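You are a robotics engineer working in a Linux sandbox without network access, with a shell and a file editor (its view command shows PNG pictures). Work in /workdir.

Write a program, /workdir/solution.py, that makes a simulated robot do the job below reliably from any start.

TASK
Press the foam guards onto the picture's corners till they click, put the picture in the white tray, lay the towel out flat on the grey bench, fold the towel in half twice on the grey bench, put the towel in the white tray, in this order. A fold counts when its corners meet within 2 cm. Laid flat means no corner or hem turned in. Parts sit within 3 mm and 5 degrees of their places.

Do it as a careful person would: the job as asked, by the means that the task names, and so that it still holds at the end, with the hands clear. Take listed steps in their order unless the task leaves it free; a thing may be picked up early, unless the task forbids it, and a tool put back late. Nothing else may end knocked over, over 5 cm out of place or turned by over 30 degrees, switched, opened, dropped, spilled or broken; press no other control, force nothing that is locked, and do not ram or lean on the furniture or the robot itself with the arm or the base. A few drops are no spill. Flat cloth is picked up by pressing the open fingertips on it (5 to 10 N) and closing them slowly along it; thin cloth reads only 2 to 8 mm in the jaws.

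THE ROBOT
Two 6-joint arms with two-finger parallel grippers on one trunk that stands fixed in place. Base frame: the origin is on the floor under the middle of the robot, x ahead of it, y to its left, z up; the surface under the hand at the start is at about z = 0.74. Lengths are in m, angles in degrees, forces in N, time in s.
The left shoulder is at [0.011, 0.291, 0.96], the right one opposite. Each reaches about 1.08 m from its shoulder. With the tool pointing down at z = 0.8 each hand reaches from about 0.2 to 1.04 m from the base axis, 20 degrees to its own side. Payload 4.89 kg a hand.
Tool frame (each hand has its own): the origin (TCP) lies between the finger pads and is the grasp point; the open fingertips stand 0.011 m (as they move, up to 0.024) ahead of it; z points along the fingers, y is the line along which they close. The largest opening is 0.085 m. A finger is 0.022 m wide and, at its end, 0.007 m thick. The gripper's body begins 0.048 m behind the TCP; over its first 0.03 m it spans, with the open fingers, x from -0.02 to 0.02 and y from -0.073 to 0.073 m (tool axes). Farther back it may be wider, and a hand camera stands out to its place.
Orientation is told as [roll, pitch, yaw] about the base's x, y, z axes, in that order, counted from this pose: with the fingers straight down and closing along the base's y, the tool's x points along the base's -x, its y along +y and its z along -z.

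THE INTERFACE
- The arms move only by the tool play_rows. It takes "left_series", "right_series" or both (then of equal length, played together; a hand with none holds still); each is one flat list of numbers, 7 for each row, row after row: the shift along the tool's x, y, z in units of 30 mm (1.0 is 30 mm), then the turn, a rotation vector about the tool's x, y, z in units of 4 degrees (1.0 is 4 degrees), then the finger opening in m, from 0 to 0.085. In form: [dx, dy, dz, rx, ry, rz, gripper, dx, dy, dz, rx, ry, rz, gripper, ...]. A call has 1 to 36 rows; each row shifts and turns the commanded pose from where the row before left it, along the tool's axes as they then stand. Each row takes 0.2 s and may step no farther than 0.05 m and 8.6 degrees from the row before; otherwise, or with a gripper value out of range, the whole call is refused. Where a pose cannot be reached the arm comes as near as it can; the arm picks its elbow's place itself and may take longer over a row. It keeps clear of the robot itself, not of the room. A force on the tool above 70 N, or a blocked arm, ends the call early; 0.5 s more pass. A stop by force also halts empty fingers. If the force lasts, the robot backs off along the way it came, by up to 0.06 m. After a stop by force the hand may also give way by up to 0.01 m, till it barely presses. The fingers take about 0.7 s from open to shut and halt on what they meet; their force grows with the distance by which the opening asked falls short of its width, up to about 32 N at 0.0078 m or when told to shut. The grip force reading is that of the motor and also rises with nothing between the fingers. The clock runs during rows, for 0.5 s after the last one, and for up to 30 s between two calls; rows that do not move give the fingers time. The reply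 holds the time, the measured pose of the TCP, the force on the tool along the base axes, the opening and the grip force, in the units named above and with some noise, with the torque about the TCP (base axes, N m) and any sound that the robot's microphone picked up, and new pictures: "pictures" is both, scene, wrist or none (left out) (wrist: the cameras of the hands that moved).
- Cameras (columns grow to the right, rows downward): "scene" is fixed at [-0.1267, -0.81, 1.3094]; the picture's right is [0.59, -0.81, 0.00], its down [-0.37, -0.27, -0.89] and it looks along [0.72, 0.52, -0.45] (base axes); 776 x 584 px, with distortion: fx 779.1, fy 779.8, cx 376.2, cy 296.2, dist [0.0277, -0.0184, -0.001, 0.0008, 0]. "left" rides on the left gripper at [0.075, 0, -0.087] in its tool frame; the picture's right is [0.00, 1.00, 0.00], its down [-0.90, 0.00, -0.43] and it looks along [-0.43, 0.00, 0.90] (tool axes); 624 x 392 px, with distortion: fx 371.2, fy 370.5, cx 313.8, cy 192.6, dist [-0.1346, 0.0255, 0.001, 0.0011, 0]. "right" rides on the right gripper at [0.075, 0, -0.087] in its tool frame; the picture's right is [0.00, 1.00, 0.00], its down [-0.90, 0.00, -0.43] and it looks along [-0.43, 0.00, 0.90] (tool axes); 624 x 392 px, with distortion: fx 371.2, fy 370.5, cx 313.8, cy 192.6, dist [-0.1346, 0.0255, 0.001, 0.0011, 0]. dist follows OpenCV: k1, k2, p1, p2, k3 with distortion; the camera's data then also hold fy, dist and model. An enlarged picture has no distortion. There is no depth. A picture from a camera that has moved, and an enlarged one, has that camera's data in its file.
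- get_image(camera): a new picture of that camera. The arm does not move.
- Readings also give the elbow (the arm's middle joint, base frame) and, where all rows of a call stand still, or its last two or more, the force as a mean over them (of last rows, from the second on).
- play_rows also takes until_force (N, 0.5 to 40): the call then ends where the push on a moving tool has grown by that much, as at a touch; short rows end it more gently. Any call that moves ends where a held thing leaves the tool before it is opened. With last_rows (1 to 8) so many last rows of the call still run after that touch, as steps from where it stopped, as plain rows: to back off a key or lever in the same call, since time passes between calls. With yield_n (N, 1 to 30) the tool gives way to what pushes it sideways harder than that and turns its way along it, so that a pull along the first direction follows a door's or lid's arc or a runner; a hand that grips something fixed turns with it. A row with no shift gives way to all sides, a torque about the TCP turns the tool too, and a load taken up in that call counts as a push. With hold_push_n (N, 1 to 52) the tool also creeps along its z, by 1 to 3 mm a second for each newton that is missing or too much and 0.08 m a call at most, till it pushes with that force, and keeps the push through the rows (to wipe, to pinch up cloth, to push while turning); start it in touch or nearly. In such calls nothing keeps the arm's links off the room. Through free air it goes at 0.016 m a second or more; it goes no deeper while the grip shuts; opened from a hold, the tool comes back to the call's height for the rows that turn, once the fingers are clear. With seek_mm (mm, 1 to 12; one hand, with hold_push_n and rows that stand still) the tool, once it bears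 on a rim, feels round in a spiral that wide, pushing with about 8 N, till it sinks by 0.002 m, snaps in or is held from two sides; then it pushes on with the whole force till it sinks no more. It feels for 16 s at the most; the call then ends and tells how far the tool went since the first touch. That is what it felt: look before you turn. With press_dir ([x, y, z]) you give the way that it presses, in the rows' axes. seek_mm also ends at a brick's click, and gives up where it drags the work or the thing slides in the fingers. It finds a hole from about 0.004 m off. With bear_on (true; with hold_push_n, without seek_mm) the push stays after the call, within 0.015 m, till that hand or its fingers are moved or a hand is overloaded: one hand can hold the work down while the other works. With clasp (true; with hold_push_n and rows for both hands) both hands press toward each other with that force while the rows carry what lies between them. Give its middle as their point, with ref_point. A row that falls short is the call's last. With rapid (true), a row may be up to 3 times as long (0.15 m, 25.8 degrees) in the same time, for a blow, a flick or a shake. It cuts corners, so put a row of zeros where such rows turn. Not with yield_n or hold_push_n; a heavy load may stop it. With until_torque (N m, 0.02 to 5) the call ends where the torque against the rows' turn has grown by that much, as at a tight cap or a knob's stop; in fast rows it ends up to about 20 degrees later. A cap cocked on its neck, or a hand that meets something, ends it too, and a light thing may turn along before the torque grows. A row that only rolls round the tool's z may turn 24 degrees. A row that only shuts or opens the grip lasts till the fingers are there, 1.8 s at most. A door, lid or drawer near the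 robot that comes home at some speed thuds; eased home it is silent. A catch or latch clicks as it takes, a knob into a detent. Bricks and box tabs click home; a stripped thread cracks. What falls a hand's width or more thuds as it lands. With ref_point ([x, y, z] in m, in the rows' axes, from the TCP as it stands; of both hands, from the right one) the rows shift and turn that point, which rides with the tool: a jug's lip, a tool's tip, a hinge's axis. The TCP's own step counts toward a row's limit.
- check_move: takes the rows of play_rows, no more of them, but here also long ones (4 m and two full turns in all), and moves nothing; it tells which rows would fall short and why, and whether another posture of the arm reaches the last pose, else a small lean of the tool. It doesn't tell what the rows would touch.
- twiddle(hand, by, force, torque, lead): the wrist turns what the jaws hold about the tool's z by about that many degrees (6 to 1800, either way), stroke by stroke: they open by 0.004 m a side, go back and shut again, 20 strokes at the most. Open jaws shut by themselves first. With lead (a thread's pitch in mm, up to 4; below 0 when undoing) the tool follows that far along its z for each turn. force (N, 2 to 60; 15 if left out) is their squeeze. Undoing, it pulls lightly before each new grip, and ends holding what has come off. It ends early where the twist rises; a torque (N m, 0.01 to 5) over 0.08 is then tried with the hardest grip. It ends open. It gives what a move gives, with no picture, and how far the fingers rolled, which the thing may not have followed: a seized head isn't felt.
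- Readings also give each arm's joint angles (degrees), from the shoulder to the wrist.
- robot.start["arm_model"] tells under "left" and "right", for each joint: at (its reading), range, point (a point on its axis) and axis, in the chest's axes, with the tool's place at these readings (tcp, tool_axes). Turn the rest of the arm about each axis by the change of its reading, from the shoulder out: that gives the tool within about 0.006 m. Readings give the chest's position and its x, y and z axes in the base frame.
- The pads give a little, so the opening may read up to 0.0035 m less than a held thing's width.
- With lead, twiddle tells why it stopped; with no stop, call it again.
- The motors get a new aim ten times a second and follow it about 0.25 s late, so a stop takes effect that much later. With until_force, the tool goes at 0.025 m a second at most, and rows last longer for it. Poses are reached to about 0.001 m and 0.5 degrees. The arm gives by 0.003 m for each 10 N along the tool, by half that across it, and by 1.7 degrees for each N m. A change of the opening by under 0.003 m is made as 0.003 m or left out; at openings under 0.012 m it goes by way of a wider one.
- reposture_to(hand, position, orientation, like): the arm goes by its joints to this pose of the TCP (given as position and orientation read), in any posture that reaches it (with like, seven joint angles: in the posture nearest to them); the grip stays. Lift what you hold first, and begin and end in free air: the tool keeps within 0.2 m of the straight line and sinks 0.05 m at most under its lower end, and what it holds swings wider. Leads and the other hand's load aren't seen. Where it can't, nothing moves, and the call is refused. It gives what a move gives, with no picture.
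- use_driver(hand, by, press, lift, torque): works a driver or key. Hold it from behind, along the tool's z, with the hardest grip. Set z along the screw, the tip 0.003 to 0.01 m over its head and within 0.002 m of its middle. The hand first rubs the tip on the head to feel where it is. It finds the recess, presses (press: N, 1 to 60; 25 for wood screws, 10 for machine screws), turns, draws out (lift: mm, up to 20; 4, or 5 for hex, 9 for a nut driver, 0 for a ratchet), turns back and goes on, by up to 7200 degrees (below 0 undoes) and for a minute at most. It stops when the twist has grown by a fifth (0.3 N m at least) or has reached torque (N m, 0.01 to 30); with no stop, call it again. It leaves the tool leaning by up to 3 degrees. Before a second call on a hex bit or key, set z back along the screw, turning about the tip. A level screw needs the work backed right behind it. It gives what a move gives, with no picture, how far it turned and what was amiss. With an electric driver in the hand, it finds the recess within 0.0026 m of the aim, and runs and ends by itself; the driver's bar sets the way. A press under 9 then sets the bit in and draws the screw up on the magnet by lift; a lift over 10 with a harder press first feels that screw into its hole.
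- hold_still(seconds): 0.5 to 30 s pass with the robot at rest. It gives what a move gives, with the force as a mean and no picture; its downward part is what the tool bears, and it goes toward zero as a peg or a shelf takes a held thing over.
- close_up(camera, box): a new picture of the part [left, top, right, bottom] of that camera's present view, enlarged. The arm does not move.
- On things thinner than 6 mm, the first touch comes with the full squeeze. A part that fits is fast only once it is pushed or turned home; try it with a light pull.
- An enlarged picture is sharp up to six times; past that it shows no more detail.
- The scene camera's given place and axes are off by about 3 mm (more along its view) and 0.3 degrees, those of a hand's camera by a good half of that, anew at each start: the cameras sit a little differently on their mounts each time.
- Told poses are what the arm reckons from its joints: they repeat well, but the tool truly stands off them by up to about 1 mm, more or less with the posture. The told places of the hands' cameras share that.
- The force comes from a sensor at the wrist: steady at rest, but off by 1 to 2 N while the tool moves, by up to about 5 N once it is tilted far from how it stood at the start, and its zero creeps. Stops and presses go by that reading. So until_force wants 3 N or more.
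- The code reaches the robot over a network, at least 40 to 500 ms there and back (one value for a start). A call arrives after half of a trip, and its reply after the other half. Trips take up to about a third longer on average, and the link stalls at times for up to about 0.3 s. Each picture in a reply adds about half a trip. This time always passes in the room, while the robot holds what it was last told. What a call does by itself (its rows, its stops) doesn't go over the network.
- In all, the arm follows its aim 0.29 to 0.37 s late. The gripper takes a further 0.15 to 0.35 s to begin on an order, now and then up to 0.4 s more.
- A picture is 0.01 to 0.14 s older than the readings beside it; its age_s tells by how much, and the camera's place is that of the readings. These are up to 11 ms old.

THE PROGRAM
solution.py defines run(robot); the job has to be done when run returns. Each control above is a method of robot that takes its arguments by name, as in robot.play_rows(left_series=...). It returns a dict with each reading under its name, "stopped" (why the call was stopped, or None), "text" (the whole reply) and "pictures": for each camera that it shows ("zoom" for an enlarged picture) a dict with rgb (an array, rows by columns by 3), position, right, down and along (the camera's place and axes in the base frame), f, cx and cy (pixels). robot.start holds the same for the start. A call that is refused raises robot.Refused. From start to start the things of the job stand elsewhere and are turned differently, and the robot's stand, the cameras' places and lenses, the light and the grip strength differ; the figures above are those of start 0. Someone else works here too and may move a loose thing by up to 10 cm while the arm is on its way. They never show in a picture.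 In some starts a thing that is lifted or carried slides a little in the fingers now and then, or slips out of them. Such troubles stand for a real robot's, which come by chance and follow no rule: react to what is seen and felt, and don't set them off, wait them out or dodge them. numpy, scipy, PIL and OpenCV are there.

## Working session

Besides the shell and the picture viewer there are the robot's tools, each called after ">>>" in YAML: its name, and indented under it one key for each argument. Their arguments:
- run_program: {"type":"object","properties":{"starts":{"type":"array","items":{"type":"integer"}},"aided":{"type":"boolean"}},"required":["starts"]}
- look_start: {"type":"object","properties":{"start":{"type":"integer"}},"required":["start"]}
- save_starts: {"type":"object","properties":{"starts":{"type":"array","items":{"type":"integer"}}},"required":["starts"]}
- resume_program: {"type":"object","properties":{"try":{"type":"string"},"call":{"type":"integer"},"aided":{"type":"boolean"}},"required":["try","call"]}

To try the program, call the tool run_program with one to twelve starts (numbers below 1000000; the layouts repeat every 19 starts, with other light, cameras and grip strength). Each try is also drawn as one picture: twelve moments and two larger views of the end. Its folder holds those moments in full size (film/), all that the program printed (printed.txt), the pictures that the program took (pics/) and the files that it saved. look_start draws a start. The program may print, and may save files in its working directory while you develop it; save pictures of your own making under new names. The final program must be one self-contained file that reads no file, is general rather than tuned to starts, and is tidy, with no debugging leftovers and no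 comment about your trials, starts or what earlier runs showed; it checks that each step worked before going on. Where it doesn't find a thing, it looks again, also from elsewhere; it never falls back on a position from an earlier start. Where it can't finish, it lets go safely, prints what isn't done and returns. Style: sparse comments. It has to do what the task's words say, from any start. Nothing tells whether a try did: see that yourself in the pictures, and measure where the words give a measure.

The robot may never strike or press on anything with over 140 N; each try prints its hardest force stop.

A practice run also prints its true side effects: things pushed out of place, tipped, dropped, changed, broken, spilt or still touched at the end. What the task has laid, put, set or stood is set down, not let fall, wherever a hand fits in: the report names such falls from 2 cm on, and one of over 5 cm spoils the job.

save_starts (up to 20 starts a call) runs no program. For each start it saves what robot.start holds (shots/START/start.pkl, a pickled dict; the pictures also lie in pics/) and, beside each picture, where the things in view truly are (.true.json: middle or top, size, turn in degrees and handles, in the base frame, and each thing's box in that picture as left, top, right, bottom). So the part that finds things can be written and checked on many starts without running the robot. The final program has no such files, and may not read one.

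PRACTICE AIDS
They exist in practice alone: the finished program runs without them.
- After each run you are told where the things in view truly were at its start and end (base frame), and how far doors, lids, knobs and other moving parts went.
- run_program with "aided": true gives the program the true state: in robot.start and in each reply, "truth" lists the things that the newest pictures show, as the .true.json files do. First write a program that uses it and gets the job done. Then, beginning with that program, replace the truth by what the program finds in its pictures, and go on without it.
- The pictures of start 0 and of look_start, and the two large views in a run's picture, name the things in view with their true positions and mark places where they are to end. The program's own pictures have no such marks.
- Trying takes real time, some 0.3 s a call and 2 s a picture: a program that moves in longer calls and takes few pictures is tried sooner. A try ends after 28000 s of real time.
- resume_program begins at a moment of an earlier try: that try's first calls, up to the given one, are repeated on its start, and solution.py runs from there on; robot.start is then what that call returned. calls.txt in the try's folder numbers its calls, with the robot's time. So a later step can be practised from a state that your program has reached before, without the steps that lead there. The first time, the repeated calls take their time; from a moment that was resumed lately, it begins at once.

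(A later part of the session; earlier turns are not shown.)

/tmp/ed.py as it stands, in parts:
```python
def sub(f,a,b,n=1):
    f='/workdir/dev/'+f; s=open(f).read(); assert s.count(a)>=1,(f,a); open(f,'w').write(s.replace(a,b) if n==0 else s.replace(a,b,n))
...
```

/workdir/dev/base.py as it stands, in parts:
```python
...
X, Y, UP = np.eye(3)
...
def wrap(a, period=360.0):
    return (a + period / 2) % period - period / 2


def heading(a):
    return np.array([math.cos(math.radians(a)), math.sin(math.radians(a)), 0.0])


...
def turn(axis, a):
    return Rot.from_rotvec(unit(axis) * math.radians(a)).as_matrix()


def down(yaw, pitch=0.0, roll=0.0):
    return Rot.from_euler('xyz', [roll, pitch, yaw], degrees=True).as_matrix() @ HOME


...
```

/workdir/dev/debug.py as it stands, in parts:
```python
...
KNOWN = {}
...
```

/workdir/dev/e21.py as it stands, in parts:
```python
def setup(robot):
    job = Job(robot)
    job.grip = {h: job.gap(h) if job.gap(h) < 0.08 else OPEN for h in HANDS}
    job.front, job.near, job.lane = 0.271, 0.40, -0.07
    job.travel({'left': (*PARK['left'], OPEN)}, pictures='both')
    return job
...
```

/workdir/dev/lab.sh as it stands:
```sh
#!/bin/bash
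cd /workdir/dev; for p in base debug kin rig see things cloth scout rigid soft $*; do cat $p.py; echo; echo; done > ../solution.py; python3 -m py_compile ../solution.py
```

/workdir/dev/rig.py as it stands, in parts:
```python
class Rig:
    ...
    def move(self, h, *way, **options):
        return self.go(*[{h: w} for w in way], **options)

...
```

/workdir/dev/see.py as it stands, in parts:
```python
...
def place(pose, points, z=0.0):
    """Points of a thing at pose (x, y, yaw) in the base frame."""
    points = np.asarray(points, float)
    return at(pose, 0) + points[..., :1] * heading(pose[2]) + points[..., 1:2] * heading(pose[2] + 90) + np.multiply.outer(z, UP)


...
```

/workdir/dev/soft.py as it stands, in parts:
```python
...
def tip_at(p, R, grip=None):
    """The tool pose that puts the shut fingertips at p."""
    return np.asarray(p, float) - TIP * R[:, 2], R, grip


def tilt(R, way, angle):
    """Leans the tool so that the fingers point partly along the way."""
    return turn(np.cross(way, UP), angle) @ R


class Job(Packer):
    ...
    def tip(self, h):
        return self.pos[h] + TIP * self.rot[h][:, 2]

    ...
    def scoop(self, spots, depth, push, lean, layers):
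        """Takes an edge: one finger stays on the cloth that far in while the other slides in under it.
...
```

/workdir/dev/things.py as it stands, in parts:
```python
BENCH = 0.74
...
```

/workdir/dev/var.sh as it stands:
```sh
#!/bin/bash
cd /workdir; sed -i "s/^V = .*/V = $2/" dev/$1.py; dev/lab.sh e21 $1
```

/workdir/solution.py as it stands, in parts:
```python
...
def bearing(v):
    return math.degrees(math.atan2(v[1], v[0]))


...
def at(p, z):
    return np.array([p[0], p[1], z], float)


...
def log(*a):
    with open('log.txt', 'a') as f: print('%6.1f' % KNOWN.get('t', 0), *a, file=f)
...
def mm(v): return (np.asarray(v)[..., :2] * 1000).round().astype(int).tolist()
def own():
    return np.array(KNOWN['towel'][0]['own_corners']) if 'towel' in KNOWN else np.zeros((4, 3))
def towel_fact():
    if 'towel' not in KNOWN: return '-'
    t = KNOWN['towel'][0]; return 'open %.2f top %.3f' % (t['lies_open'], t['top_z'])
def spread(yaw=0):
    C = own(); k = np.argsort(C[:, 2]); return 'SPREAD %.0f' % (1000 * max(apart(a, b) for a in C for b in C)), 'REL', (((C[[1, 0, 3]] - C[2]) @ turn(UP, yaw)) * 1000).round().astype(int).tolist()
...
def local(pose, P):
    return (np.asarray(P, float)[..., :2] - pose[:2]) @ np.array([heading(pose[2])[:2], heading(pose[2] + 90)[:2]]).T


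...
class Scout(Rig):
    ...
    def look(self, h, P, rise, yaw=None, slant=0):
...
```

```bash
cd /workdir/dev; cat soft.py main.py e19.py e21.py e22.py
```

```text
TIP = 0.0235


def tip_at(p, R, grip=None):
    """The tool pose that puts the shut fingertips at p."""
    return np.asarray(p, float) - TIP * R[:, 2], R, grip


def tilt(R, way, angle):
    """Leans the tool so that the fingers point partly along the way."""
    return turn(np.cross(way, UP), angle) @ R


class Job(Packer):
    """Adds the steps with the towel."""

    def __init__(self, robot):
        super().__init__(robot)
        self.home, self.clicked = None, set()
        absorb(robot.start)  #D

    def tip(self, h):
        return self.pos[h] + TIP * self.rot[h][:, 2]

    def see_towel(self, z=BENCH + 0.005, views=()):
        """Looks until the towel's whole outline has been in sight."""
        views, spot = list(views), self.towel.centre
        elsewhere = iter([(0.55, self.lane), (0.75, self.lane), (0.6, self.lane - 0.25), (0.6, self.lane + 0.2)])
        for n in range(6):
            if n or not views:
                views.append(self.look('right', at(spot, z), 0.42, 0))
            towel = Cloth(views, (0.6, self.lane), 0.46, z)
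            spot = towel.hidden if towel.found else next(elsewhere, None)
            if spot is None or towel.found and n >= 3:
                break
        if not towel.found:
            raise Unfinished('the towel was not found')
        self.towel = towel
        return towel

    def see_lane(self, x, z=BENCH + 0.005):
        """Looks down on the lane with both cameras."""
        self.travel({h: (np.array([x, self.lane + 0.14 * SIDE[h], 1.0]), down(-90 * SIDE[h]), OPEN) for h in HANDS}, pictures='wrist')
        return self.see_towel(z, [self.view(h) for h in HANDS])

    def pinch(self, spots, opening=0.04):
        """Presses the open fingertips on the cloth and shuts them slowly; tells if every hand holds some."""
        self.travel(PARK | {h: tip_at(at(p, 0.82), R, opening) for h, (p, R) in spots.items()})
        self.go({h: tip_at(at(p, 0.775), R) for h, (p, R) in spots.items()})
        for h, (p, R) in spots.items():
            self.move(h, tip_at(at(p, BENCH - 0.005), R), until_force=4)
        self.go(*[{h: (None, None, w) for h in spots} for w in (*np.arange(opening - 0.006, 0.011, -0.006), 0.0)], hold_push_n=7)
        self.go({h: (self.pos[h] + 0.03 * UP,) for h in spots})
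        log('pinch', [(self.gap(h), mm(own()[np.linalg.norm(own() - self.tip(h), axis=1).argmin()] - self.tip(h)), int(np.linalg.norm(own() - self.tip(h), axis=1).argmin())) for h in spots])  #D
        return all(self.gap(h) > 0.0015 for h in spots)

    def let_go(self, hands, opening=0.04):
        """Lowers held cloth until it touches, and opens."""
        self.go({h: tip_at(at(self.tip(h), BENCH + 0.02), self.rot[h]) for h in hands}, until_force=4)
        self.go({h: (None, None, opening) for h in hands} | {'rows': 3}, {h: (at(self.pos[h], 0.88),) for h in hands})

    def uncover(self):
        """Draws the towel off the board if it reaches the picture or the guards."""
        for _ in range(3):
            cloth = self.towel.chart.P[cv2.erode(self.towel.mask, disc(0.008, self.towel.chart.res)) > 0]
            inside = -beyond(self.board, BOARD_SIZE, cloth)
            over, free = cloth[inside > -0.008], cloth[inside < -0.045]
            if np.sum(inside > 0.004) < 20 or not len(free):
                return
            spot = free[np.argmin(np.linalg.norm(free - over.mean(0), axis=1))]
            way = unit(at(spot - over.mean(0), 0))
            log('uncover', len(over), spot.round(3), way.round(2), mm(own()))  #D
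            if self.pinch({'left': (spot, down(wrap(bearing(way), 180)))}):
                reach = np.max((spot - over) @ way) - 0.02
                self.move('left', tip_at(at(spot + 0.3 * reach * way, 0.84), self.rot['left']), tip_at(at(spot + reach * way, 0.82), self.rot['left']), step=0.02)
            self.let_go(['left'])
            self.see_towel(BENCH + 0.01)
            log('uncovered', mm(own()), towel_fact())  #D

    def abreast(self, x, z, width, lean=0, grip=None, **pace):
        """Both hands' fingertips side by side over the lane."""
        return {h: tip_at((x, self.lane + SIDE[h] * width / 2, z), tilt(down(0), X, lean), grip) for h in HANDS} | pace

    def edge_grips(self, towel, tried):
        """The two pinches to lift the towel by, and whether its body will hang on the hands' far side."""
        plans = []
        for (cost, first, second), beyond_hands in itertools.product(towel.edges(), (True, False)):
            half = [min((bearing(tip.behind) - bearing(tip.ahead)) % 360 / 2, 28) for tip in (first, second)]
            pinches = [(first.point + 0.027 * turn(UP, half[0]) @ first.ahead, first.ahead),
                       (second.point + 0.027 * turn(UP, -half[1]) @ second.behind, second.behind)]
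            spots = {h: (p, down(bearing(along) + 90 * SIDE[h])) for h, (p, along) in zip(HANDS, pinches[::1 if beyond_hands else -1])}
            swing = abs(wrap(bearing(spots['left'][0] - spots['right'][0]) - 90))
            cost += sum(weight for pair, weight in tried if all(apart(p, q) < 0.045 for (p, _), q in zip(pinches, pair)))
            if swing < 125:
                plans.append((cost + swing / 1000 + 0.03 * (not beyond_hands), spots, beyond_hands, [p for p, _ in pinches]))
        for _, spots, beyond_hands, pair in sorted(plans, key=lambda plan: plan[0]):
            if self.can_pinch(spots):
                tried.append([pair, 0.12])
                log('edge %.2f' % _, beyond_hands, mm(pair), [round(lean_and_yaw(R)[1]) for _, R in spots.values()], 'of', len(plans), 'best %.2f' % min(p[0] for p in plans))  #D
                return spots, beyond_hands
        return None, None

    def can_pinch(self, spots):
        """Whether the fingers clear the tray and the arms have room from there to the middle of the lane."""
        way = {}
        for h, (p, R) in spots.items():
            yaw = lean_and_yaw(R)[1]
            if beyond(self.tray, TRAY_SIZE, place((*p[:2], yaw), oblong(0.044, 0.11))).min() < 0 or p[0] < self.front:
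                return False
            end = self.abreast(self.shelf_free, 1.0, 0.18)[h][0]
            way[h] = [tip_at(at(p, 0.745), R)] + [(at(p, 0.97) * (1 - t) + end * t, down(yaw * (1 - t))) for t in np.linspace(0, 1, 9)]
        return self.room(way) >= -0.005

    @property
    def shelf_free(self):
        """How far out upright hands can be held high."""
        return min(0.6, self.front + SHELF_SETBACK - 0.09)

    def drape(self, toward):
        """Lifts the towel by an edge, draws the edge taut and lays the towel toward the robot or away from it."""
        both, x = self.abreast, self.shelf_free
        self.go({h: (at(self.pos[h], 0.95),) for h in HANDS}, both(x, 1.0, 0.18), both(x, 1.165, 0.18))
        self.go(both(x, 1.165, 0.35), until_force=3)
        width = self.pos['left'][1] - self.pos['right'][1] - 0.003
        log('taut %.3f' % width, [self.gap(h) for h in HANDS])  #D
        if toward:
            swing = [both(x + 0.18, 1.16, width, 55, step=0.03), both(0.92, 1.16, width, 68, step=0.03), both(0.92, 1.16, width, 68, rows=4)]
            x, short = self.near + 0.01, 0.06
        else:
            swing = [both(self.near - 0.08, 1.165, width, step=0.025), both(self.near - 0.08, 1.165, width, rows=4)]
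            x, short = self.near + 0.39, -0.06
        self.go(*swing, both(x + short, 0.79, width, step=0.025), both(x, 0.75, width, step=0.02))
        wide = max(0.33, width + 0.02)
        self.go(both(x, 0.75, width + 0.02, 0, 0.03, rows=3), both(x, 0.746, min(width + 0.04, wide)), both(x, 0.746, wide, step=0.01), both(x, 0.83, wide))

    def lay_flat(self):
        towel, tried = self.see_towel(BENCH + 0.008), []
        for _ in range(14):
            spots, toward = self.edge_grips(towel, tried)
            if spots is None:
                raise Unfinished('the towel shows no two corners to take it by')
            if self.pinch(spots):
                tried[-1][1] = 0.3
                self.drape(toward)
            else:
                self.let_go(HANDS)
            towel = self.see_lane(self.near + 0.22)
            corners = towel.flat()
            if corners is not None and apart(corners.mean(0), (self.near + 0.2, self.lane)) < 0.08:
                return corners
        raise Unfinished('the towel does not lie flat')

    def scoop(self, spots, depth, push, lean, layers):
        """Takes an edge: one finger stays on the cloth that far in while the other slides in under it.
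        A spot is a point on the edge, the way out across the edge and the upright tool's rotation."""
        sin, cos = math.sin(math.radians(lean)), math.cos(math.radians(lean))
        wide, R = (depth + 0.011) / cos, {h: tilt(R, -out, lean) for h, (_, out, R) in spots.items()}

        def inner(opening):
            return BENCH + max(0.002 * layers, (opening + 0.007) * sin)

        def pose(h, opening, z):
            p, out, _ = spots[h]
            return at(p - out * depth, z) + (out * cos - UP * sin) * opening / 2 - tip_lead(opening) * R[h][:, 2]

        z = max(inner(wide) + 0.004, BENCH + LAYER * layers + 0.002)
        self.travel({h: (pose(h, wide, z + 0.06), R[h], wide) for h in spots})
        self.go({h: (pose(h, wide, z),) for h in spots}, step=0.03)
        steps = np.linspace(wide, 0.012, int((wide - 0.012) / 0.004) + 1)
        self.go({h: () for h in spots} | {'rows': 6},
                *[{h: (pose(h, now, inner(now) + z - inner(wide)), None, ask) for h in spots}
                  for now, ask in zip([*steps, 0.002 * layers + 0.002], [*steps[1:], 0.0, 0.0])], hold_push_n=push)
        log('scoop', [(self.gap(h), round(self.tip(h)[2], 4)) for h in spots])  #D
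        return all(self.gap(h) > 0.001 for h in spots)

    def carry_over(self, goals, way, peak, end, lean):
        """Arches the held edge over to the goals and slips the fingers off it."""
        start, R = {h: self.tip(h) for h in goals}, dict(self.rot)
        length = np.mean([apart(start[h], goals[h]) for h in goals])

        def leg(t, z, **pace):
            return {h: tip_at(at(start[h] + (goals[h] - start[h]) * t, z), tilt(R[h], way, -lean * t)) for h in goals} | pace

        self.go(leg(0.03 / length, BENCH + 0.048), leg(0.38, BENCH + peak), leg(0.62, BENCH + peak - 0.005),
                leg(1 - 0.025 / length, end + 0.03), leg(1, end, step=0.012), step=0.022)
        log('held', [self.gap(h) for h in goals])  #D
        self.go({h: (self.pos[h] + 0.006 * way, None, 0.03) for h in goals} | {'rows': 3},
                {h: (self.pos[h] + 0.035 * UP + 0.012 * way,) for h in goals} | {'step': 0.012},
                {h: (at(self.pos[h] + 0.012 * way, 0.9), R[h]) for h in goals})

    def fold_lengthwise(self, corners):
        near_right, far_right, far_left, near_left = corners
        hem, goal = unit(far_left - far_right), unit(near_left - near_right)
        out, way = np.cross(hem, UP), np.cross(UP, goal)
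        spots = {h: (p - SIDE[h] * 0.02 * hem, out, down(bearing(out) - 90 * SIDE[h])) for h, p in zip(HANDS, (far_left, far_right))}
        self.scoop(spots, 0.037, 7, 2, 1)
        self.carry_over({'left': near_left - 0.02 * goal - 0.034 * way, 'right': near_right + 0.028 * goal - 0.036 * way}, way, 0.133, 0.755, 0)
        before = own()  #D
        towel = self.see_lane(self.near + 0.1, BENCH + 0.008)
        log('FOLD1', mm(own()[1] - own()[2]), mm(own()[0] - own()[3]), 'STILL', mm(own() - before), 'seen', mm(towel.corners()[0] - corners[[0, 0, 3, 3]]), towel_fact())  #D
        return towel

    def fold_across(self, corners):
        near_right, _, _, near_left = corners
        way = unit(near_left - near_right)
        along = np.cross(way, UP)
        back = {'left': 0.178, 'right': 0.024}
        self.scoop({h: (near_right + along * back[h], -way, tilt(down(bearing(along)), -along * SIDE[h], 9)) for h in HANDS}, 0.033, 8, 9, 2)
        self.carry_over({h: near_left + along * back[h] - 0.0155 * way for h in HANDS}, way, 0.098, 0.764, 39)
        self.towel.centre = near_left + 0.1 * along - 0.07 * way
        towel = self.see_towel(BENCH + 0.012)
        log('FOLD2', *spread(), 'seen', mm(towel.corners()[0] - near_left), 'c2', mm(own()[np.linalg.norm(own() - near_left, axis=1).argmin()] - near_left), towel_fact())  #D
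        return towel

    def laying(self, R, along):
        """The fingertips' way down onto the picture for a towel held by its near edge, and the way in which it will lie."""
        plans = []
        for yaw in self.frame[2] + np.array([0, 180]):
            end, held = place((*self.frame[:2], yaw), (-0.052, 0.021)), turn(UP, yaw - bearing(along)) @ R
            way = [tip_at(at(end + x * heading(yaw), z), held) for x, z in ((0.16, 1.03), (0.16, 0.97), (0.15, 0.93), (0.03, 0.822), (0, 0.796))]
            plans.append((min(self.ease('right', *way), 0.01) - 1e-5 * abs(wrap(yaw)), way, heading(yaw)))
        return max(plans, key=lambda plan: plan[0])[1:]

    def box_towel(self, towel):
        h = 'right'
        _, _, far_left, near_left = towel.corners()[0]
        along = unit(far_left - near_left)
        self.locate_tray()
        self.locate_frame(h)
        grips = [down(bearing(along) + flip) for flip in (90, -90)]
        R = max(grips, key=lambda R: self.ease(h, *self.laying(tilt(R, along, 27), along)[0], (near_left, tilt(R, along, 27))))
        self.scoop({h: (near_left + 0.047 * np.cross(along, UP), -along, R)}, 0.045, 7, 27, 4)
        start, R = self.tip(h), self.rot[h]
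        self.move(h, *[tip_at(at(start + x * along, z), R) for x, z in ((0.015, 0.79), (0.14, 0.93), (0.17, 1.03))], step=0.025)
        log('lifted', *spread())  #D
        way, lie = self.laying(R, along)
        self.move(h, way[0], (), (), step=0.025)
        if self.watch_tray():
            way, lie = self.laying(R, along)
        self.move(h, *way, step=0.02)
        p = self.pos[h]
        self.move(h, (p - 0.01 * lie, None, 0.04), (), (), (p - 0.02 * lie + 0.04 * UP,), (at(p, 0.93),), step=0.03)
        self.look(h, at(self.tray, 0.78), 0.3, 0)
        log('BOXED', round(bearing(lie)), *spread(bearing(lie)), mm(local((*self.frame[:2], bearing(lie)), own()[2])), towel_fact(), fact(self, 'picture'))  #D
def run(robot):
    job = Job(robot)
    try:
        job.survey()
        job.fit_guards()
        job.slide_board(clearing=True)
        job.box_picture()
        corners = job.lay_flat()
        job.fold_lengthwise(corners)
        job.box_towel(job.fold_across(corners))
        job.restore_board()
    except Unfinished as e:
        print('Not done:', e)
    job.travel(PARK, pictures='both')
import traceback
def run(robot):
    job = Job(robot)
    def attempt(*steps):
        try:
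            for step in steps: step()
        except Unfinished as e: log('FAIL', e); print('FAIL', e)
        except Exception: log('CRASH', traceback.format_exc()[-600:]); print('CRASH')
    def towel():
        corners = job.lay_flat()
        job.fold_lengthwise(corners)
        job.box_towel(job.fold_across(corners))
    attempt(job.survey, job.fit_guards, lambda: job.slide_board(True), job.box_picture, towel)
    attempt(job.restore_board)
    job.travel(PARK, pictures='both')
def setup(robot):
    job = Job(robot)
    job.grip = {h: job.gap(h) if job.gap(h) < 0.08 else OPEN for h in HANDS}
    job.front, job.near, job.lane = 0.271, 0.40, -0.07
    job.travel({'left': (*PARK['left'], OPEN)}, pictures='both')
    return job
def snap(job, tag, box=(180, 60, 460, 300)):
    z = job.robot.close_up(camera='left', box=list(box))['pictures']['zoom']['rgb']
    KNOWN.setdefault('snaps', []).append(cv2.putText(cv2.resize(np.ascontiguousarray(z[::-1, ::-1, :3]), (392, 336), interpolation=cv2.INTER_AREA), tag, (4, 18), 0, 0.6, (255, 255, 0), 2))
    S = KNOWN['snaps'] + [KNOWN['snaps'][0] * 0] * (-len(KNOWN['snaps']) % 4)
    cv2.imwrite('snaps.png', np.vstack([np.hstack(S[i:i + 4]) for i in range(0, len(S), 4)])[..., ::-1])
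def gather(job, p, out, R0, depth, lean0, pin, push):
    h = 'right'
    def pose(opening):
        lean = max(lean0, min(math.degrees(math.asin(min(pin / (opening + 0.007), 1))), 36))
        sin, cos, R = math.sin(math.radians(lean)), math.cos(math.radians(lean)), tilt(R0, -out, lean)
        return at(p - out * depth, BENCH + max((opening + 0.007) * sin, 0.009)) + (out * cos - UP * sin) * opening / 2 - tip_lead(opening) * R[:, 2], R
    wide = min((depth + 0.011) / math.cos(math.radians(lean0)), 0.085)
    q, R = pose(wide)
    job.travel({h: (q + 0.06 * UP, R, wide)})
    job.move(h, (q + 0.006 * UP,), step=0.03)
    steps = np.linspace(wide, 0.016, int((wide - 0.016) / 0.004) + 1)
    job.go({h: (), 'rows': 6}, *[{h: (pose(now)[0] + 0.006 * UP, pose(now)[1], ask)} for now, ask in zip([*steps, 0.013], [*steps[1:], 0.0, 0.0])], hold_push_n=push)
def run(robot):
    job = setup(robot); h = 'right'
    depth, lean0, pin, push, side, lay, zend, back = V
    t = [t for t in KNOWN['white tray']][0]; job.tray = np.array([*t['centre'][:2], t['yaw']])
    job.look(h, at(job.tray, 0.77), 0.3, 0)
    t = KNOWN['picture'][0]; job.frame = np.array([*t['centre'][:2], t['yaw']])
    C = own(); near_left = np.array([C[:, 0].min(), C[:, 1].max(), BENCH]); along = X
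    a = C[[1, 0, 3]] - C[2]
    grips = [down(bearing(along) + flip) for flip in (90, -90)]
    R = max(grips, key=lambda R: job.ease(h, *job.laying(tilt(R, along, 27), along)[0], (near_left, tilt(R, along, 27))))
    gather(job, near_left + side * np.cross(along, UP), -along, R, depth, lean0, pin, push)
    start, S, gap = job.tip(h), job.rot[h], job.gap(h); R = tilt(R, along, lay)
    job.move(h, *[tip_at(at(start + x * along, z), Q) for x, z, Q in ((0.015, 0.79, S), (0.14, 0.93, S), (0.17, 1.03, R))], step=0.025, pictures='wrist')
    b = spread()
    way, lie = job.laying(R, along)
    way = [(p + (depth - 0.045) * lie + (0.047 - side) * np.cross(UP, lie), *r) for p, *r in way]
    way[-1] = (way[-1][0] + (zend - 0.796) * UP, *way[-1][1:])
    job.move(h, way[0], (), (), step=0.025)
    job.move(h, *way, step=0.02, pictures='wrist')
    c = spread(bearing(lie))
    p = job.pos[h]
    job.move(h, (p - back * lie, None, 0.04), (), (), (p - 2 * back * lie + 0.04 * UP,), (at(p, 0.93),), step=0.03, pictures='wrist')
    d = (own()[[1, 0, 3]] - own()[2]) @ turn(UP, bearing(lie))
    log('V', V, 'gap', gap, 'lifted', b[2], 'down', c[2], 'DELTA', mm(d - a), *spread(bearing(lie)), towel_fact())
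V = (0.045, 27, 0.011, 7, 0.047, 0, 0.79, 0.01)
```

```bash
cd /workdir; ls runs | tail -12; ls runs/03[1-5]*/*.png; cat dev/e20.py; for r in runs/03[1-5]*; do echo $r; grep -v '^ *[0-9.]* *!' $r/log.txt | cut -c1-260 | tail -6; done; python3 -c "import mujoco" 2>&1
```

```text
029_start4
029_start5
029_start6
030_start13
030_start2
030_start3
030_start6
031_start16
032_start16
033_start16
034_start16
035_start16
runs/031_start16/film.png
runs/031_start16/snaps.png
runs/032_start16/film.png
runs/032_start16/snaps.png
runs/033_start16/film.png
runs/034_start16/film.png
runs/035_start16/film.png
import traceback
def run(robot):
    job = Job(robot); h = 'left'
    job.survey()
    job.slide_board(clearing=False)
    job.locate_frame(h, 0.04)
    job.look(h, at(job.board, BOARD_TOP), 0.4, 0)
    spots = [np.array(t['centre']) for t in KNOWN['corner guard']]
    def shut(s, p):
        if s == 0: job.move(h, (None, None, 0.0))
        if s == 1: job.move(h, (None, None, 0.028))
        if s == 2: job.move(h, *[(None, None, w) for w in (0.05, 0.045, 0.04, 0.035, 0.03, 0.025)])
        if s == 3: job.move(h, *[(p + i * 0.0003 * UP, None, 0.05 - 0.003 * i) for i in range(1, 10)], (None, None, 0.0))
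        if s == 4: job.move(h, (p + 0.003 * UP, None, 0.026), (), (), (), ())
    for n in range(30):
        s = n % 5; k = (n // 5) % 4
        t = nearguard(spots[k])
        if t['tilt'] > 5 or apart(t['centre'], spots[k]) > 0.02: continue
        guard = np.array([*t['centre'][:2], t['yaw']])
        side = max((0, 1), key=lambda side: min(job.ease(h, job.guard_grip(guard, side)), 0.01) + 1e-4 * ((n // 20 + side) % 2))
        p, R = job.guard_grip(guard, side, GUARD_TOPS[0] + GUARD_GRIP)
        if n % 5 == 0 or apart(job.pos[h], p) > 0.02: job.travel({h: (p + 0.05 * UP, R, 0.062)}, height=0.84, pictures='wrist')
        job.move(h, (p + 0.017 * UP, R, 0.062), (p,), ())
        shut(s, p)
        a = (job.gap(h), job.squeeze(h), job.force(h)[2], inhand(job, side), nearguard(spots[k])['tilt'], str(job.last['stopped'])[-45:])
        job.move(h, (p + 0.03 * UP,), (p + 0.03 * UP + 0.03 * X,), (p + 0.03 * UP,), ())
        log('S', s, side, *a, '|', job.gap(h), job.squeeze(h), inhand(job, side), nearguard(spots[k])['tilt'], str(job.last['stopped'])[-30:])
        job.move(h, (p + 0.001 * UP,), (None, None, 0.062), (p + 0.03 * UP,))
runs/031_start16
 382.8 start SPREAD 13 REL [[3, -1, 5], [3, 12, 10], [5, 8, 19]]
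 403.3 scoop [(0.008, 0.7492)]
 404.7 up SPREAD 15 REL [[0, 1, 8], [-1, 15, 14], [-4, 14, 25]]
 412.9 down SPREAD 15 REL [[-4, -1, 10], [-6, 13, 16], [-10, 11, 26]]
 415.1 open SPREAD 18 REL [[-6, -1, 4], [-8, 11, 10], [-17, 5, 10]]
runs/032_start16
 425.6 scoop [(0.0865, 0.7736)]
 434.9 V 0.025 40 40 7 gap 0.0865 hang dz [0.0, 0.0, 14.0] delta [[-3, -4], [-3, -2], [-2, -2]] moved [3, -1] SPREAD 100 REL [[14, -27, 0], [39, -17, 0], [85, -52, 7]]
 452.4 scoop [(0.0105, 0.7526)]
 463.7 V 0.035 27 5 7 gap 0.0105 hang dz [15.0, -10.0, -7.0] delta [[66, 19], [14, 7], [-18, 63]] moved [67, -9] SPREAD 80 REL [[80, -8, 9], [52, -10, 4], [70, 38, 14]]
 475.1 scoop [(0.0112, 0.7523)]
 485.9 V 0.03 10 10 7 gap 0.0112 hang dz [86.0, 29.0, 31.0] delta [[64, -35], [98, -17], [55, -41]] moved [-77, 88] SPREAD 152 REL [[144, -43, -4], [150, -27, -4], [125, -3, -4]]
runs/033_start16
 392.8 scoop [(0.0127, 0.7466)]
 403.6 V 0.035 27 27 7 gap 0.0127 hang dz [1.0, 2.0, 18.0] delta [[1, 31], [-8, 31], [-19, 44]] moved [34, -47] SPREAD 54 REL [[4, 30, -1], [-5, 43, -1], [-14, 52, 1]]
 414.9 scoop [(0.016, 0.753)]
 425.7 V 0.025 40 40 7 gap 0.016 hang dz [-8.0, -1.0, 19.0] delta [[-8, 5], [-6, 6], [-2, -11]] moved [-14, -2] SPREAD 50 REL [[-4, 35, -1], [-11, 49, 1], [-16, 41, 5]]
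 437.1 scoop [(0.0168, 0.7511)]
 448.3 V 0.035 27 5 7 gap 0.0168 hang dz [-36.0, -30.0, -8.0] delta [[-3, 28], [1, 30], [-2, 22]] moved [1, -19] SPREAD 80 REL [[-7, 63, 0], [-10, 79, 3], [-18, 63, 9]]
runs/034_start16
 415.7 V (0.065, 10, 0.011, 8, 0.047, 27, 0.79, 0.01) gap 0.0145 lifted [[-12, -4, 4], [-18, 10, 11], [-18, 10, 25]] down [[-9, 4, 12], [-18, 13, 22], [-16, 11, 39]] DELTA [[-32, 2], [-36, 0], [-43, -6]] SPREAD 38 REL [[-29, 1, -1], [-33, 12, 6], [-38, 2, 7]] 
runs/035_start16
 414.2 V (0.045, 27, 0.011, 7, 0.047, 0, 0.79, 0.01) gap 0.0085 lifted [[3, -1, 15], [19, 17, 24], [23, 14, 34]] down [[9, 1, 21], [18, 18, 30], [25, 16, 41]] DELTA [[-12, 7], [-11, 6], [-21, 2]] SPREAD 20 REL [[-9, 6, 3], [-8, 18, 9], [-16, 10, 12]] open 0.26
```

View /workdir/runs/031_start16/snaps.png

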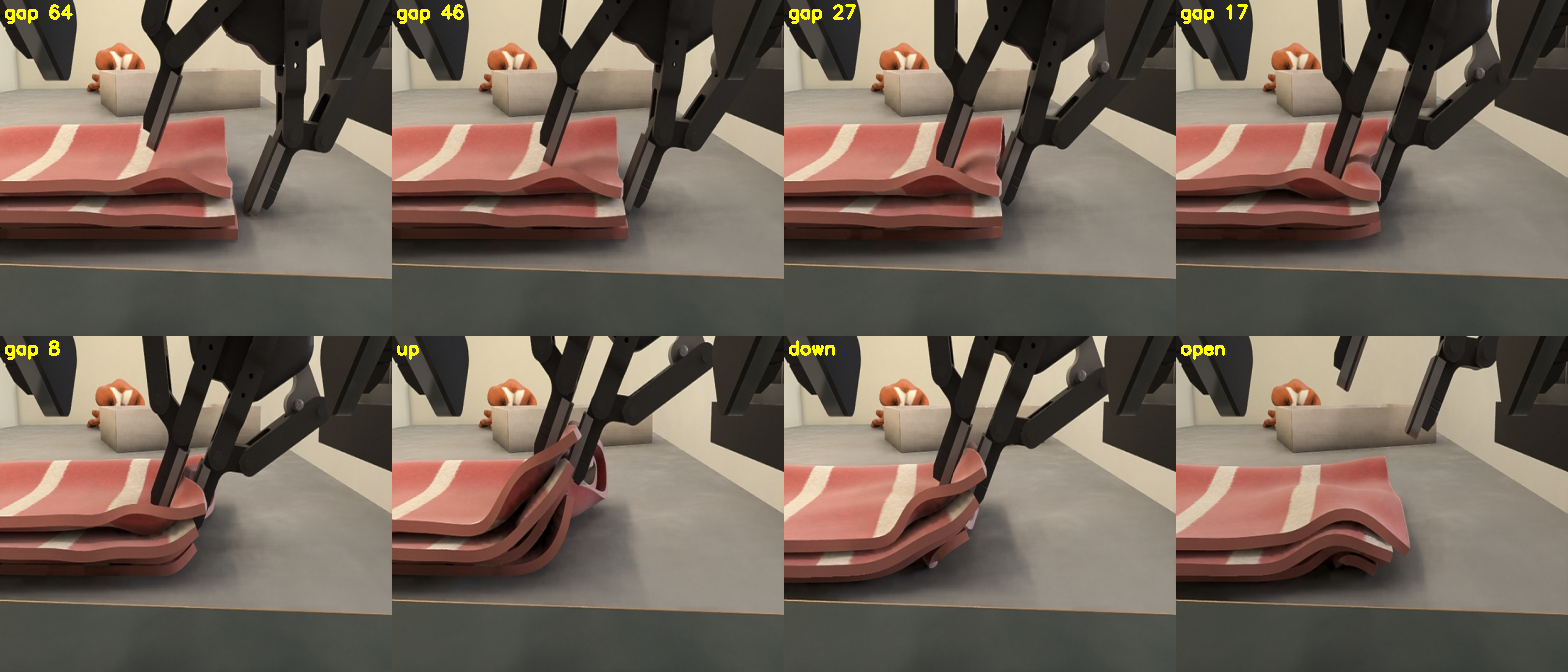

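```bash
cd /workdir; exec 2>&1; python3 - <<'P'
exec(open('/tmp/ed.py').read())
sub('dev/e22.py', "depth, lean0, pin, push, side, lay, zend, back = V", "depth, lean0, pin, push, side, lay, zend, back, over = V")
sub('dev/e22.py', "(depth - 0.045) * lie +", "(depth - 0.045 - over) * lie +")
sub('dev/e22.py', "    d = (own()", "    job.look(h, at(job.tray, 0.78), 0.22, bearing(lie) - 30, 25)\n    d = (own()")
sub('dev/e22.py', "*spread(bearing(lie)), towel_fact())", "*spread(bearing(lie)), 'c2', mm(local((*job.frame[:2], bearing(lie)), own()[2])), own()[2][2])")
P
cat /tmp/ed.py; dev/var.sh e22 "(0.045, 27, 0.011, 7, 0.047, 27, 0.79, 0.01, 0.03)"; tail -3 solution.py
```

```text
Traceback (most recent call last):
  File "<stdin>", line 2, in <module>
  File "<string>", line 2, in sub
FileNotFoundError: [Errno 2] No such file or directory: '/workdir/dev/dev/e22.py'
def sub(f,a,b,n=1):
    f='/workdir/dev/'+f; s=open(f).read(); assert s.count(a)>=1,(f,a); open(f,'w').write(s.replace(a,b) if n==0 else s.replace(a,b,n))
def cut(f,a,b,new):
    f='/workdir/dev/'+f; s=open(f).read(); i=s.index(a); j=len(s) if b is None else s.index(b,i); open(f,'w').write(s[:i]+new+s[j:])
V = (0.045, 27, 0.011, 7, 0.047, 27, 0.79, 0.01, 0.03)
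```

>>> resume_program:
  try: "029_start16"
  call: 121
  aided: true

```text
start 16: the program crashed; ended at 383 s after 1 calls; force stops 0; side effects: none; picture: runs/036_start16/film.png
truly, at the start (base frame, m): corner guard middle [0.379, -0.089, 0.763], turned -4.0 degrees; corner guard middle [0.384, -0.013, 0.763], turned -4.0 degrees; corner guard middle [0.479, -0.095, 0.763], turned -4.0 degrees; corner guard middle [0.484, -0.02, 0.763], turned -4.0 degrees; picture middle [0.442, 0.111, 0.764], turned -4.0 degrees; white tray top [0.478, -0.543, 0.744], turned -68.0 degrees; towel middle [0.503, -0.222, 0.76], its own corners [[0.477, -0.264, 0.743], [0.588, -0.299, 0.744], [0.503, -0.093, 0.783], [0.355, -0.272, 0.743]], 30% lying open; grey bench top [0.67, -0.27, 0.74], turned -90.0 degrees; picture board middle [0.437, 0.033, 0.749], turned -4.0 degrees; white tray middle [0.478, -0.543, 0.767], turned -68.0 degrees
truly, at the end (base frame, m): corner guard middle [0.521, -0.471, 0.763], turned -158.0 degrees; corner guard middle [0.556, -0.557, 0.763], turned 111.0 degrees; corner guard middle [0.397, -0.522, 0.763], turned -68.0 degrees; corner guard middle [0.433, -0.608, 0.763], turned 22.0 degrees; picture middle [0.477, -0.54, 0.754], turned -158.0 degrees; white tray top [0.478, -0.543, 0.744], turned -68.0 degrees; towel middle [0.501, -0.004, 0.753], its own corners [[0.401, 0.072, 0.753], [0.401, 0.059, 0.748], [0.398, 0.06, 0.743], [0.403, 0.068, 0.762]], 27% lying open; grey bench top [0.67, -0.27, 0.74], turned -90.0 degrees; picture board middle [0.438, 0.285, 0.749], turned -5.0 degrees
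Traceback (most recent call last):
  File "solution.py", line 1384, in run
    depth, lean0, pin, push, side, lay, zend, back = V
    ^^^^^^^^^^^^^^^^^^^^^^^^^^^^^^^^^^^^^^^^^^^^^^
ValueError: too many values to unpack (expected 8)
```

```bash
cd /workdir; r=$(ls -d runs/* | tail -1); echo $r; cut -c1-400 $r/log.txt; ls $r/pics | grep png
```

```text
runs/036_start16
156_left.png
156_right.png
157_left.png
157_scene.pngcut: runs/036_start16/log.txt: No such file or directory
```

```bash
cd /workdir; exec 2>&1; python3 - <<'P'
exec(open('/tmp/ed.py').read())
sub('e22.py', "depth, lean0, pin, push, side, lay, zend, back = V", "depth, lean0, pin, push, side, lay, zend, back, over = V")
sub('e22.py', "(depth - 0.045) * lie +", "(depth - 0.045 - over) * lie +")
sub('e22.py', "    d = (own()", "    job.look(h, at(job.tray, 0.78), 0.22, bearing(lie) - 30, 25)\n    d = (own()")
sub('e22.py', "*spread(bearing(lie)), towel_fact())", "*spread(bearing(lie)), 'c2', mm(local((*job.frame[:2], bearing(lie)), own()[2])), own()[2][2])")
P
dev/var.sh e22 "(0.045, 27, 0.011, 7, 0.047, 27, 0.79, 0.01, 0.03)"; grep -c 'back, over = V' solution.py
cat > /tmp/last.sh <<'E'
cd /workdir; r=$(ls -d runs/* | tail -1); echo $r; cut -c1-${1:-400} $r/log.txt
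E
chmod +x /tmp/last.sh
```

```text
1
```

>>> resume_program:
  try: "029_start16"
  call: 121
  aided: true

```text
start 16: the program ran to its end; ended at 419 s after 10 calls; force stops 0; side effects: none; picture: runs/037_start16/film.png
truly, at the start (base frame, m): corner guard middle [0.379, -0.089, 0.763], turned -4.0 degrees; corner guard middle [0.384, -0.013, 0.763], turned -4.0 degrees; corner guard middle [0.479, -0.095, 0.763], turned -4.0 degrees; corner guard middle [0.484, -0.02, 0.763], turned -4.0 degrees; picture middle [0.442, 0.111, 0.764], turned -4.0 degrees; white tray top [0.478, -0.543, 0.744], turned -68.0 degrees; towel middle [0.503, -0.222, 0.76], its own corners [[0.477, -0.264, 0.743], [0.588, -0.299, 0.744], [0.503, -0.093, 0.783], [0.355, -0.272, 0.743]], 30% lying open; grey bench top [0.67, -0.27, 0.74], turned -90.0 degrees; picture board middle [0.437, 0.033, 0.749], turned -4.0 degrees; white tray middle [0.478, -0.543, 0.767], turned -68.0 degrees
truly, at the end (base frame, m): corner guard middle [0.521, -0.471, 0.763], turned -158.0 degrees; corner guard middle [0.556, -0.557, 0.763], turned 111.0 degrees; corner guard middle [0.397, -0.522, 0.763], turned -68.0 degrees; picture middle [0.477, -0.54, 0.754], turned -158.0 degrees; white tray top [0.478, -0.543, 0.744], turned -68.0 degrees; towel middle [0.487, -0.541, 0.78], its own corners [[0.602, -0.568, 0.776], [0.595, -0.558, 0.771], [0.58, -0.563, 0.775], [0.609, -0.549, 0.776]], 26% lying open; grey bench top [0.67, -0.27, 0.74], turned -90.0 degrees; white tray middle [0.478, -0.543, 0.767], turned -68.0 degrees; orange t-shirt middle [0.671, -0.87, 0.772], its own corners (two of the hem, then the upper outer ends) [[0.586, -0.885, 0.742], [0.663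, -0.867, 0.741], [0.719, -0.969, 0.741], [0.614, -0.796, 0.741]], the middle of its top edge [0.761, -0.898, 0.742], 20% lying open; picture board middle [0.438, 0.285, 0.749], turned -5.0 degrees
```

```bash
/tmp/last.sh; cd /workdir; r=$(ls -d runs/* | tail -1); ls $r/pics | grep png
```

```text
runs/037_start16
 419.1 V (0.045, 27, 0.011, 7, 0.047, 27, 0.79, 0.01, 0.03) gap 0.0085 lifted [[-3, 1, 11], [3, 19, 24], [1, 15, 33]] down [[-10, -6, 16], [-11, 16, 22], [-11, 5, 46]] DELTA [[-19, 2], [-22, 1], [-37, -10]] SPREAD 32 REL [[-16, 1, -4], [-19, 13, 1], [-32, -2, 1]] c2 [-87, 60] 0.775
156_left.png
156_right.png
157_left.png
157_scene.png
158_right.png
162_right.png
165_right.png
166_right.png
167_right.png
```

```bash
cd /workdir; cat > /tmp/m.py <<'E'
import sys,glob,cv2,numpy as np
run=sorted(glob.glob('/workdir/runs/%s*'%sys.argv[1]))[-1]; n=int(sys.argv[2]); cam=sys.argv[3] if len(sys.argv)>3 else 'right'
fs=sorted(glob.glob(run+'/pics/*_%s.png'%cam))[-n:]
ims=[cv2.imread(f) for f in fs]; ims+=[ims[0]*0]*(len(ims)%2)
cv2.imwrite('/workdir/pics/m.png',np.vstack([np.hstack(ims[i:i+2]) for i in range(0,len(ims),2)]))
E
python3 /tmp/m.py 037 4
```

```text
(no output)
```

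View /workdir/pics/m.png

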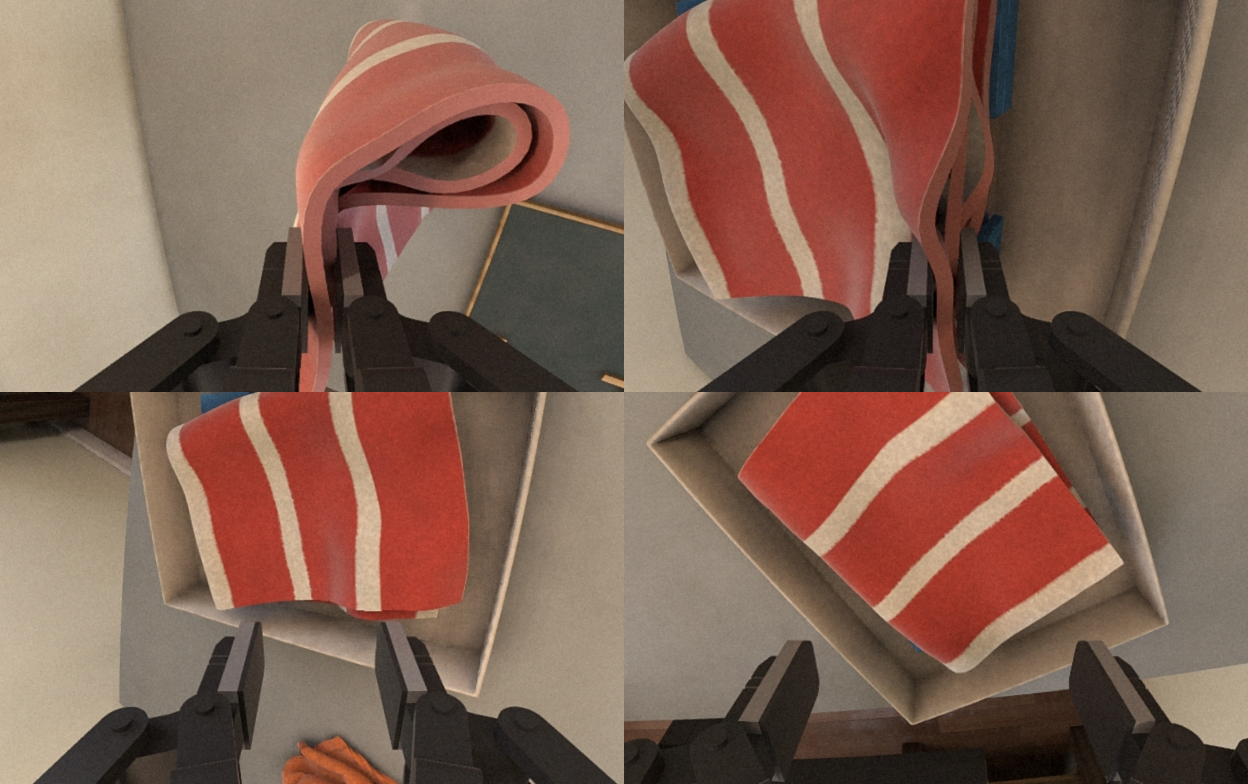

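```bash
cd /workdir; exec 2>&1; cat > dev/e23.py <<'E'
def run(robot):
    job = setup(robot); h = 'right'
    depth, lean, side, L0, L1, zend, over = V
    t = [t for t in KNOWN['white tray']][0]; job.tray = np.array([*t['centre'][:2], t['yaw']])
    job.look(h, at(job.tray, 0.77), 0.3, 0)
    t = KNOWN['picture'][0]; job.frame = np.array([*t['centre'][:2], t['yaw']])
    C = own(); near_left = np.array([C[:, 0].min(), C[:, 1].max(), BENCH]); along = X
    a = C[[1, 0, 3]] - C[2]
    plans = []
    for flip, yaw in itertools.product((90, -90), job.frame[2] + np.array([0, 180])):
        R, lie = down(bearing(along) + flip), heading(yaw)
        end, held = place((*job.frame[:2], yaw), (-0.052 + depth - 0.045 - over, 0.068 - side)), turn(UP, yaw - bearing(along)) @ R
        way = [tip_at(at(end + x * lie, z), tilt(held, lie, L)) for x, z, L in ((0.16, 1.03, L0), (0.16, 0.97, L0), (0.15, 0.93, L0), (0.09, 0.876, (2 * L0 + L1) / 3), (0.03, 0.822, (L0 + 3 * L1) / 4), (0, zend, L1))]
        plans.append((min(job.ease(h, *way, (near_left, tilt(R, along, lean))), 0.01) - 1e-5 * abs(wrap(yaw)), R, way, lie))
    ease, R, way, lie = max(plans, key=lambda p: p[0])
    job.scoop({h: (near_left + side * np.cross(along, UP), -along, R)}, depth, 7, lean, 4)
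    start, gap = job.tip(h), job.gap(h)
    job.move(h, *[tip_at(at(start + x * along, z), tilt(R, along, L)) for x, z, L in ((0.015, 0.79, lean), (0.14, 0.93, (lean + L0) / 2), (0.17, 1.03, L0))], step=0.025, pictures='wrist')
    b = spread()
    job.move(h, way[0], (), (), step=0.025)
    job.move(h, *way, step=0.02, pictures='wrist')
    c = spread(bearing(lie))
    p = job.pos[h]
    job.move(h, (p - 0.01 * lie, None, 0.04), (), (), (p - 0.02 * lie + 0.04 * UP,), (at(p, 0.93),), step=0.03, pictures='wrist')
    job.look(h, at(job.tray, 0.78), 0.26, bearing(lie))
    d = (own()[[1, 0, 3]] - own()[2]) @ turn(UP, bearing(lie))
    log('V', V, 'ease %.3f' % ease, round(bearing(lie)), 'gap', gap, 'lifted', b[2], 'down', c[2], 'DELTA', mm(d - a), *spread(bearing(lie)), 'c2', mm(local((*job.frame[:2], bearing(lie)), own()[2])), own()[2][2])
V = 0
E
dev/var.sh e23 "(0.045, 27, 0.047, -55, 27, 0.79, 0.0)"
```

```text
(no output)
```

>>> resume_program:
  try: "029_start16"
  call: 121
  aided: true

```text
start 16: the program ran to its end; ended at 420 s after 10 calls; force stops 0; side effects: none; picture: runs/038_start16/film.png
truly, at the start (base frame, m): corner guard middle [0.379, -0.089, 0.763], turned -4.0 degrees; corner guard middle [0.384, -0.013, 0.763], turned -4.0 degrees; corner guard middle [0.479, -0.095, 0.763], turned -4.0 degrees; corner guard middle [0.484, -0.02, 0.763], turned -4.0 degrees; picture middle [0.442, 0.111, 0.764], turned -4.0 degrees; white tray top [0.478, -0.543, 0.744], turned -68.0 degrees; towel middle [0.503, -0.222, 0.76], its own corners [[0.477, -0.264, 0.743], [0.588, -0.299, 0.744], [0.503, -0.093, 0.783], [0.355, -0.272, 0.743]], 30% lying open; grey bench top [0.67, -0.27, 0.74], turned -90.0 degrees; picture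 board middle [0.437, 0.033, 0.749], turned -4.0 degrees; white tray middle [0.478, -0.543, 0.767], turned -68.0 degrees
truly, at the end (base frame, m): corner guard middle [0.521, -0.471, 0.763], turned -158.0 degrees; corner guard middle [0.556, -0.557, 0.763], turned 111.0 degrees; picture middle [0.477, -0.54, 0.754], turned -158.0 degrees; white tray top [0.478, -0.543, 0.744], turned -68.0 degrees; towel middle [0.454, -0.556, 0.78], its own corners [[0.586, -0.564, 0.781], [0.579, -0.553, 0.775], [0.466, -0.445, 0.747], [0.585, -0.539, 0.786]], 29% lying open; grey bench top [0.67, -0.27, 0.74], turned -90.0 degrees; white tray middle [0.478, -0.543, 0.767], turned -68.0 degrees; orange t-shirt middle [0.671, -0.87, 0.772], its own corners (two of the hem, then the upper outer ends) [[0.586, -0.885, 0.742], [0.663, -0.867, 0.741], [0.719, -0.969, 0.741], [0.614, -0.796, 0.741]], the middle of its top edge [0.761, -0.898, 0.742], 20% lying open; picture board middle [0.438, 0.285, 0.749], turned -5.0 degrees
```

```bash
/tmp/last.sh; cd /workdir; python3 /tmp/m.py 038 4; dev/var.sh e23 "(0.035, 27, 0.03, -30, 27, 0.79, 0.0)"
```

```text
runs/038_start16
 396.8 scoop [(0.0088, 0.7477)]
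 400.9   ! 6 right hand out of reach, approached as far as the arm can: row 16 (row 16: joint 3 at its end (1 is at the shoulder); short by 0.013 m and 5.0 degrees)
 419.5 V (0.045, 27, 0.047, -55, 27, 0.79, 0.0) ease 0.008 -158 gap 0.0088 lifted [[17, -1, 12], [39, 13, 0], [51, 8, 7]] down [[-50, 144, 51], [-46, 164, 61], [-44, 152, 81]] DELTA [[-67, 143], [-70, 143], [-80, 124]] SPREAD 169 REL [[-64, 142, 28], [-67, 155, 34], [-75, 132, 39]] c2 [-25, -92] 0.747
```

>>> resume_program:
  try: "029_start16"
  call: 121
  aided: true

```text
start 16: the program ran to its end; ended at 419 s after 10 calls; force stops 0; side effects: none; picture: runs/039_start16/film.png
truly, at the start (base frame, m): corner guard middle [0.379, -0.089, 0.763], turned -4.0 degrees; corner guard middle [0.384, -0.013, 0.763], turned -4.0 degrees; corner guard middle [0.479, -0.095, 0.763], turned -4.0 degrees; corner guard middle [0.484, -0.02, 0.763], turned -4.0 degrees; picture middle [0.442, 0.111, 0.764], turned -4.0 degrees; white tray top [0.478, -0.543, 0.744], turned -68.0 degrees; towel middle [0.503, -0.222, 0.76], its own corners [[0.477, -0.264, 0.743], [0.588, -0.299, 0.744], [0.503, -0.093, 0.783], [0.355, -0.272, 0.743]], 30% lying open; grey bench top [0.67, -0.27, 0.74], turned -90.0 degrees; picture board middle [0.437, 0.033, 0.749], turned -4.0 degrees; white tray middle [0.478, -0.543, 0.767], turned -68.0 degrees
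truly, at the end (base frame, m): corner guard middle [0.521, -0.471, 0.763], turned -158.0 degrees; corner guard middle [0.556, -0.557, 0.763], turned 111.0 degrees; corner guard middle [0.397, -0.522, 0.763], turned -68.0 degrees; picture middle [0.477, -0.54, 0.754], turned -158.0 degrees; white tray top [0.478, -0.543, 0.744], turned -68.0 degrees; towel middle [0.454, -0.561, 0.78], its own corners [[0.583, -0.573, 0.782], [0.576, -0.563, 0.775], [0.475, -0.588, 0.754], [0.583, -0.553, 0.786]], 27% lying open; grey bench top [0.67, -0.27, 0.74], turned -90.0 degrees; white tray middle [0.478, -0.543, 0.767], turned -68.0 degrees; orange t-shirt middle [0.671, -0.87, 0.772], its own corners (two of the hem, then the upper outer ends) [[0.586, -0.885, 0.742], [0.663, -0.867, 0.741], [0.719, -0.969, 0.741], [0.614, -0.796, 0.741]], the middle of its top edge [0.761, -0.898, 0.742], 20% lying open; picture board middle [0.438, 0.285, 0.749], turned -5.0 degrees
```

```bash
/tmp/last.sh
```

```text
runs/039_start16
 396.4 scoop [(0.0085, 0.7477)]
 418.8 V (0.035, 27, 0.03, -30, 27, 0.79, 0.0) ease 0.008 -158 gap 0.0085 lifted [[71, -13, 191], [79, 0, 194], [87, -6, 203]] down [[-89, 13, 40], [-93, 28, 43], [-95, 16, 58]] DELTA [[-106, 16], [-109, 15], [-118, 0]] SPREAD 114 REL [[-103, 15, 21], [-106, 27, 28], [-113, 8, 32]] c2 [20, 44] 0.754
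```

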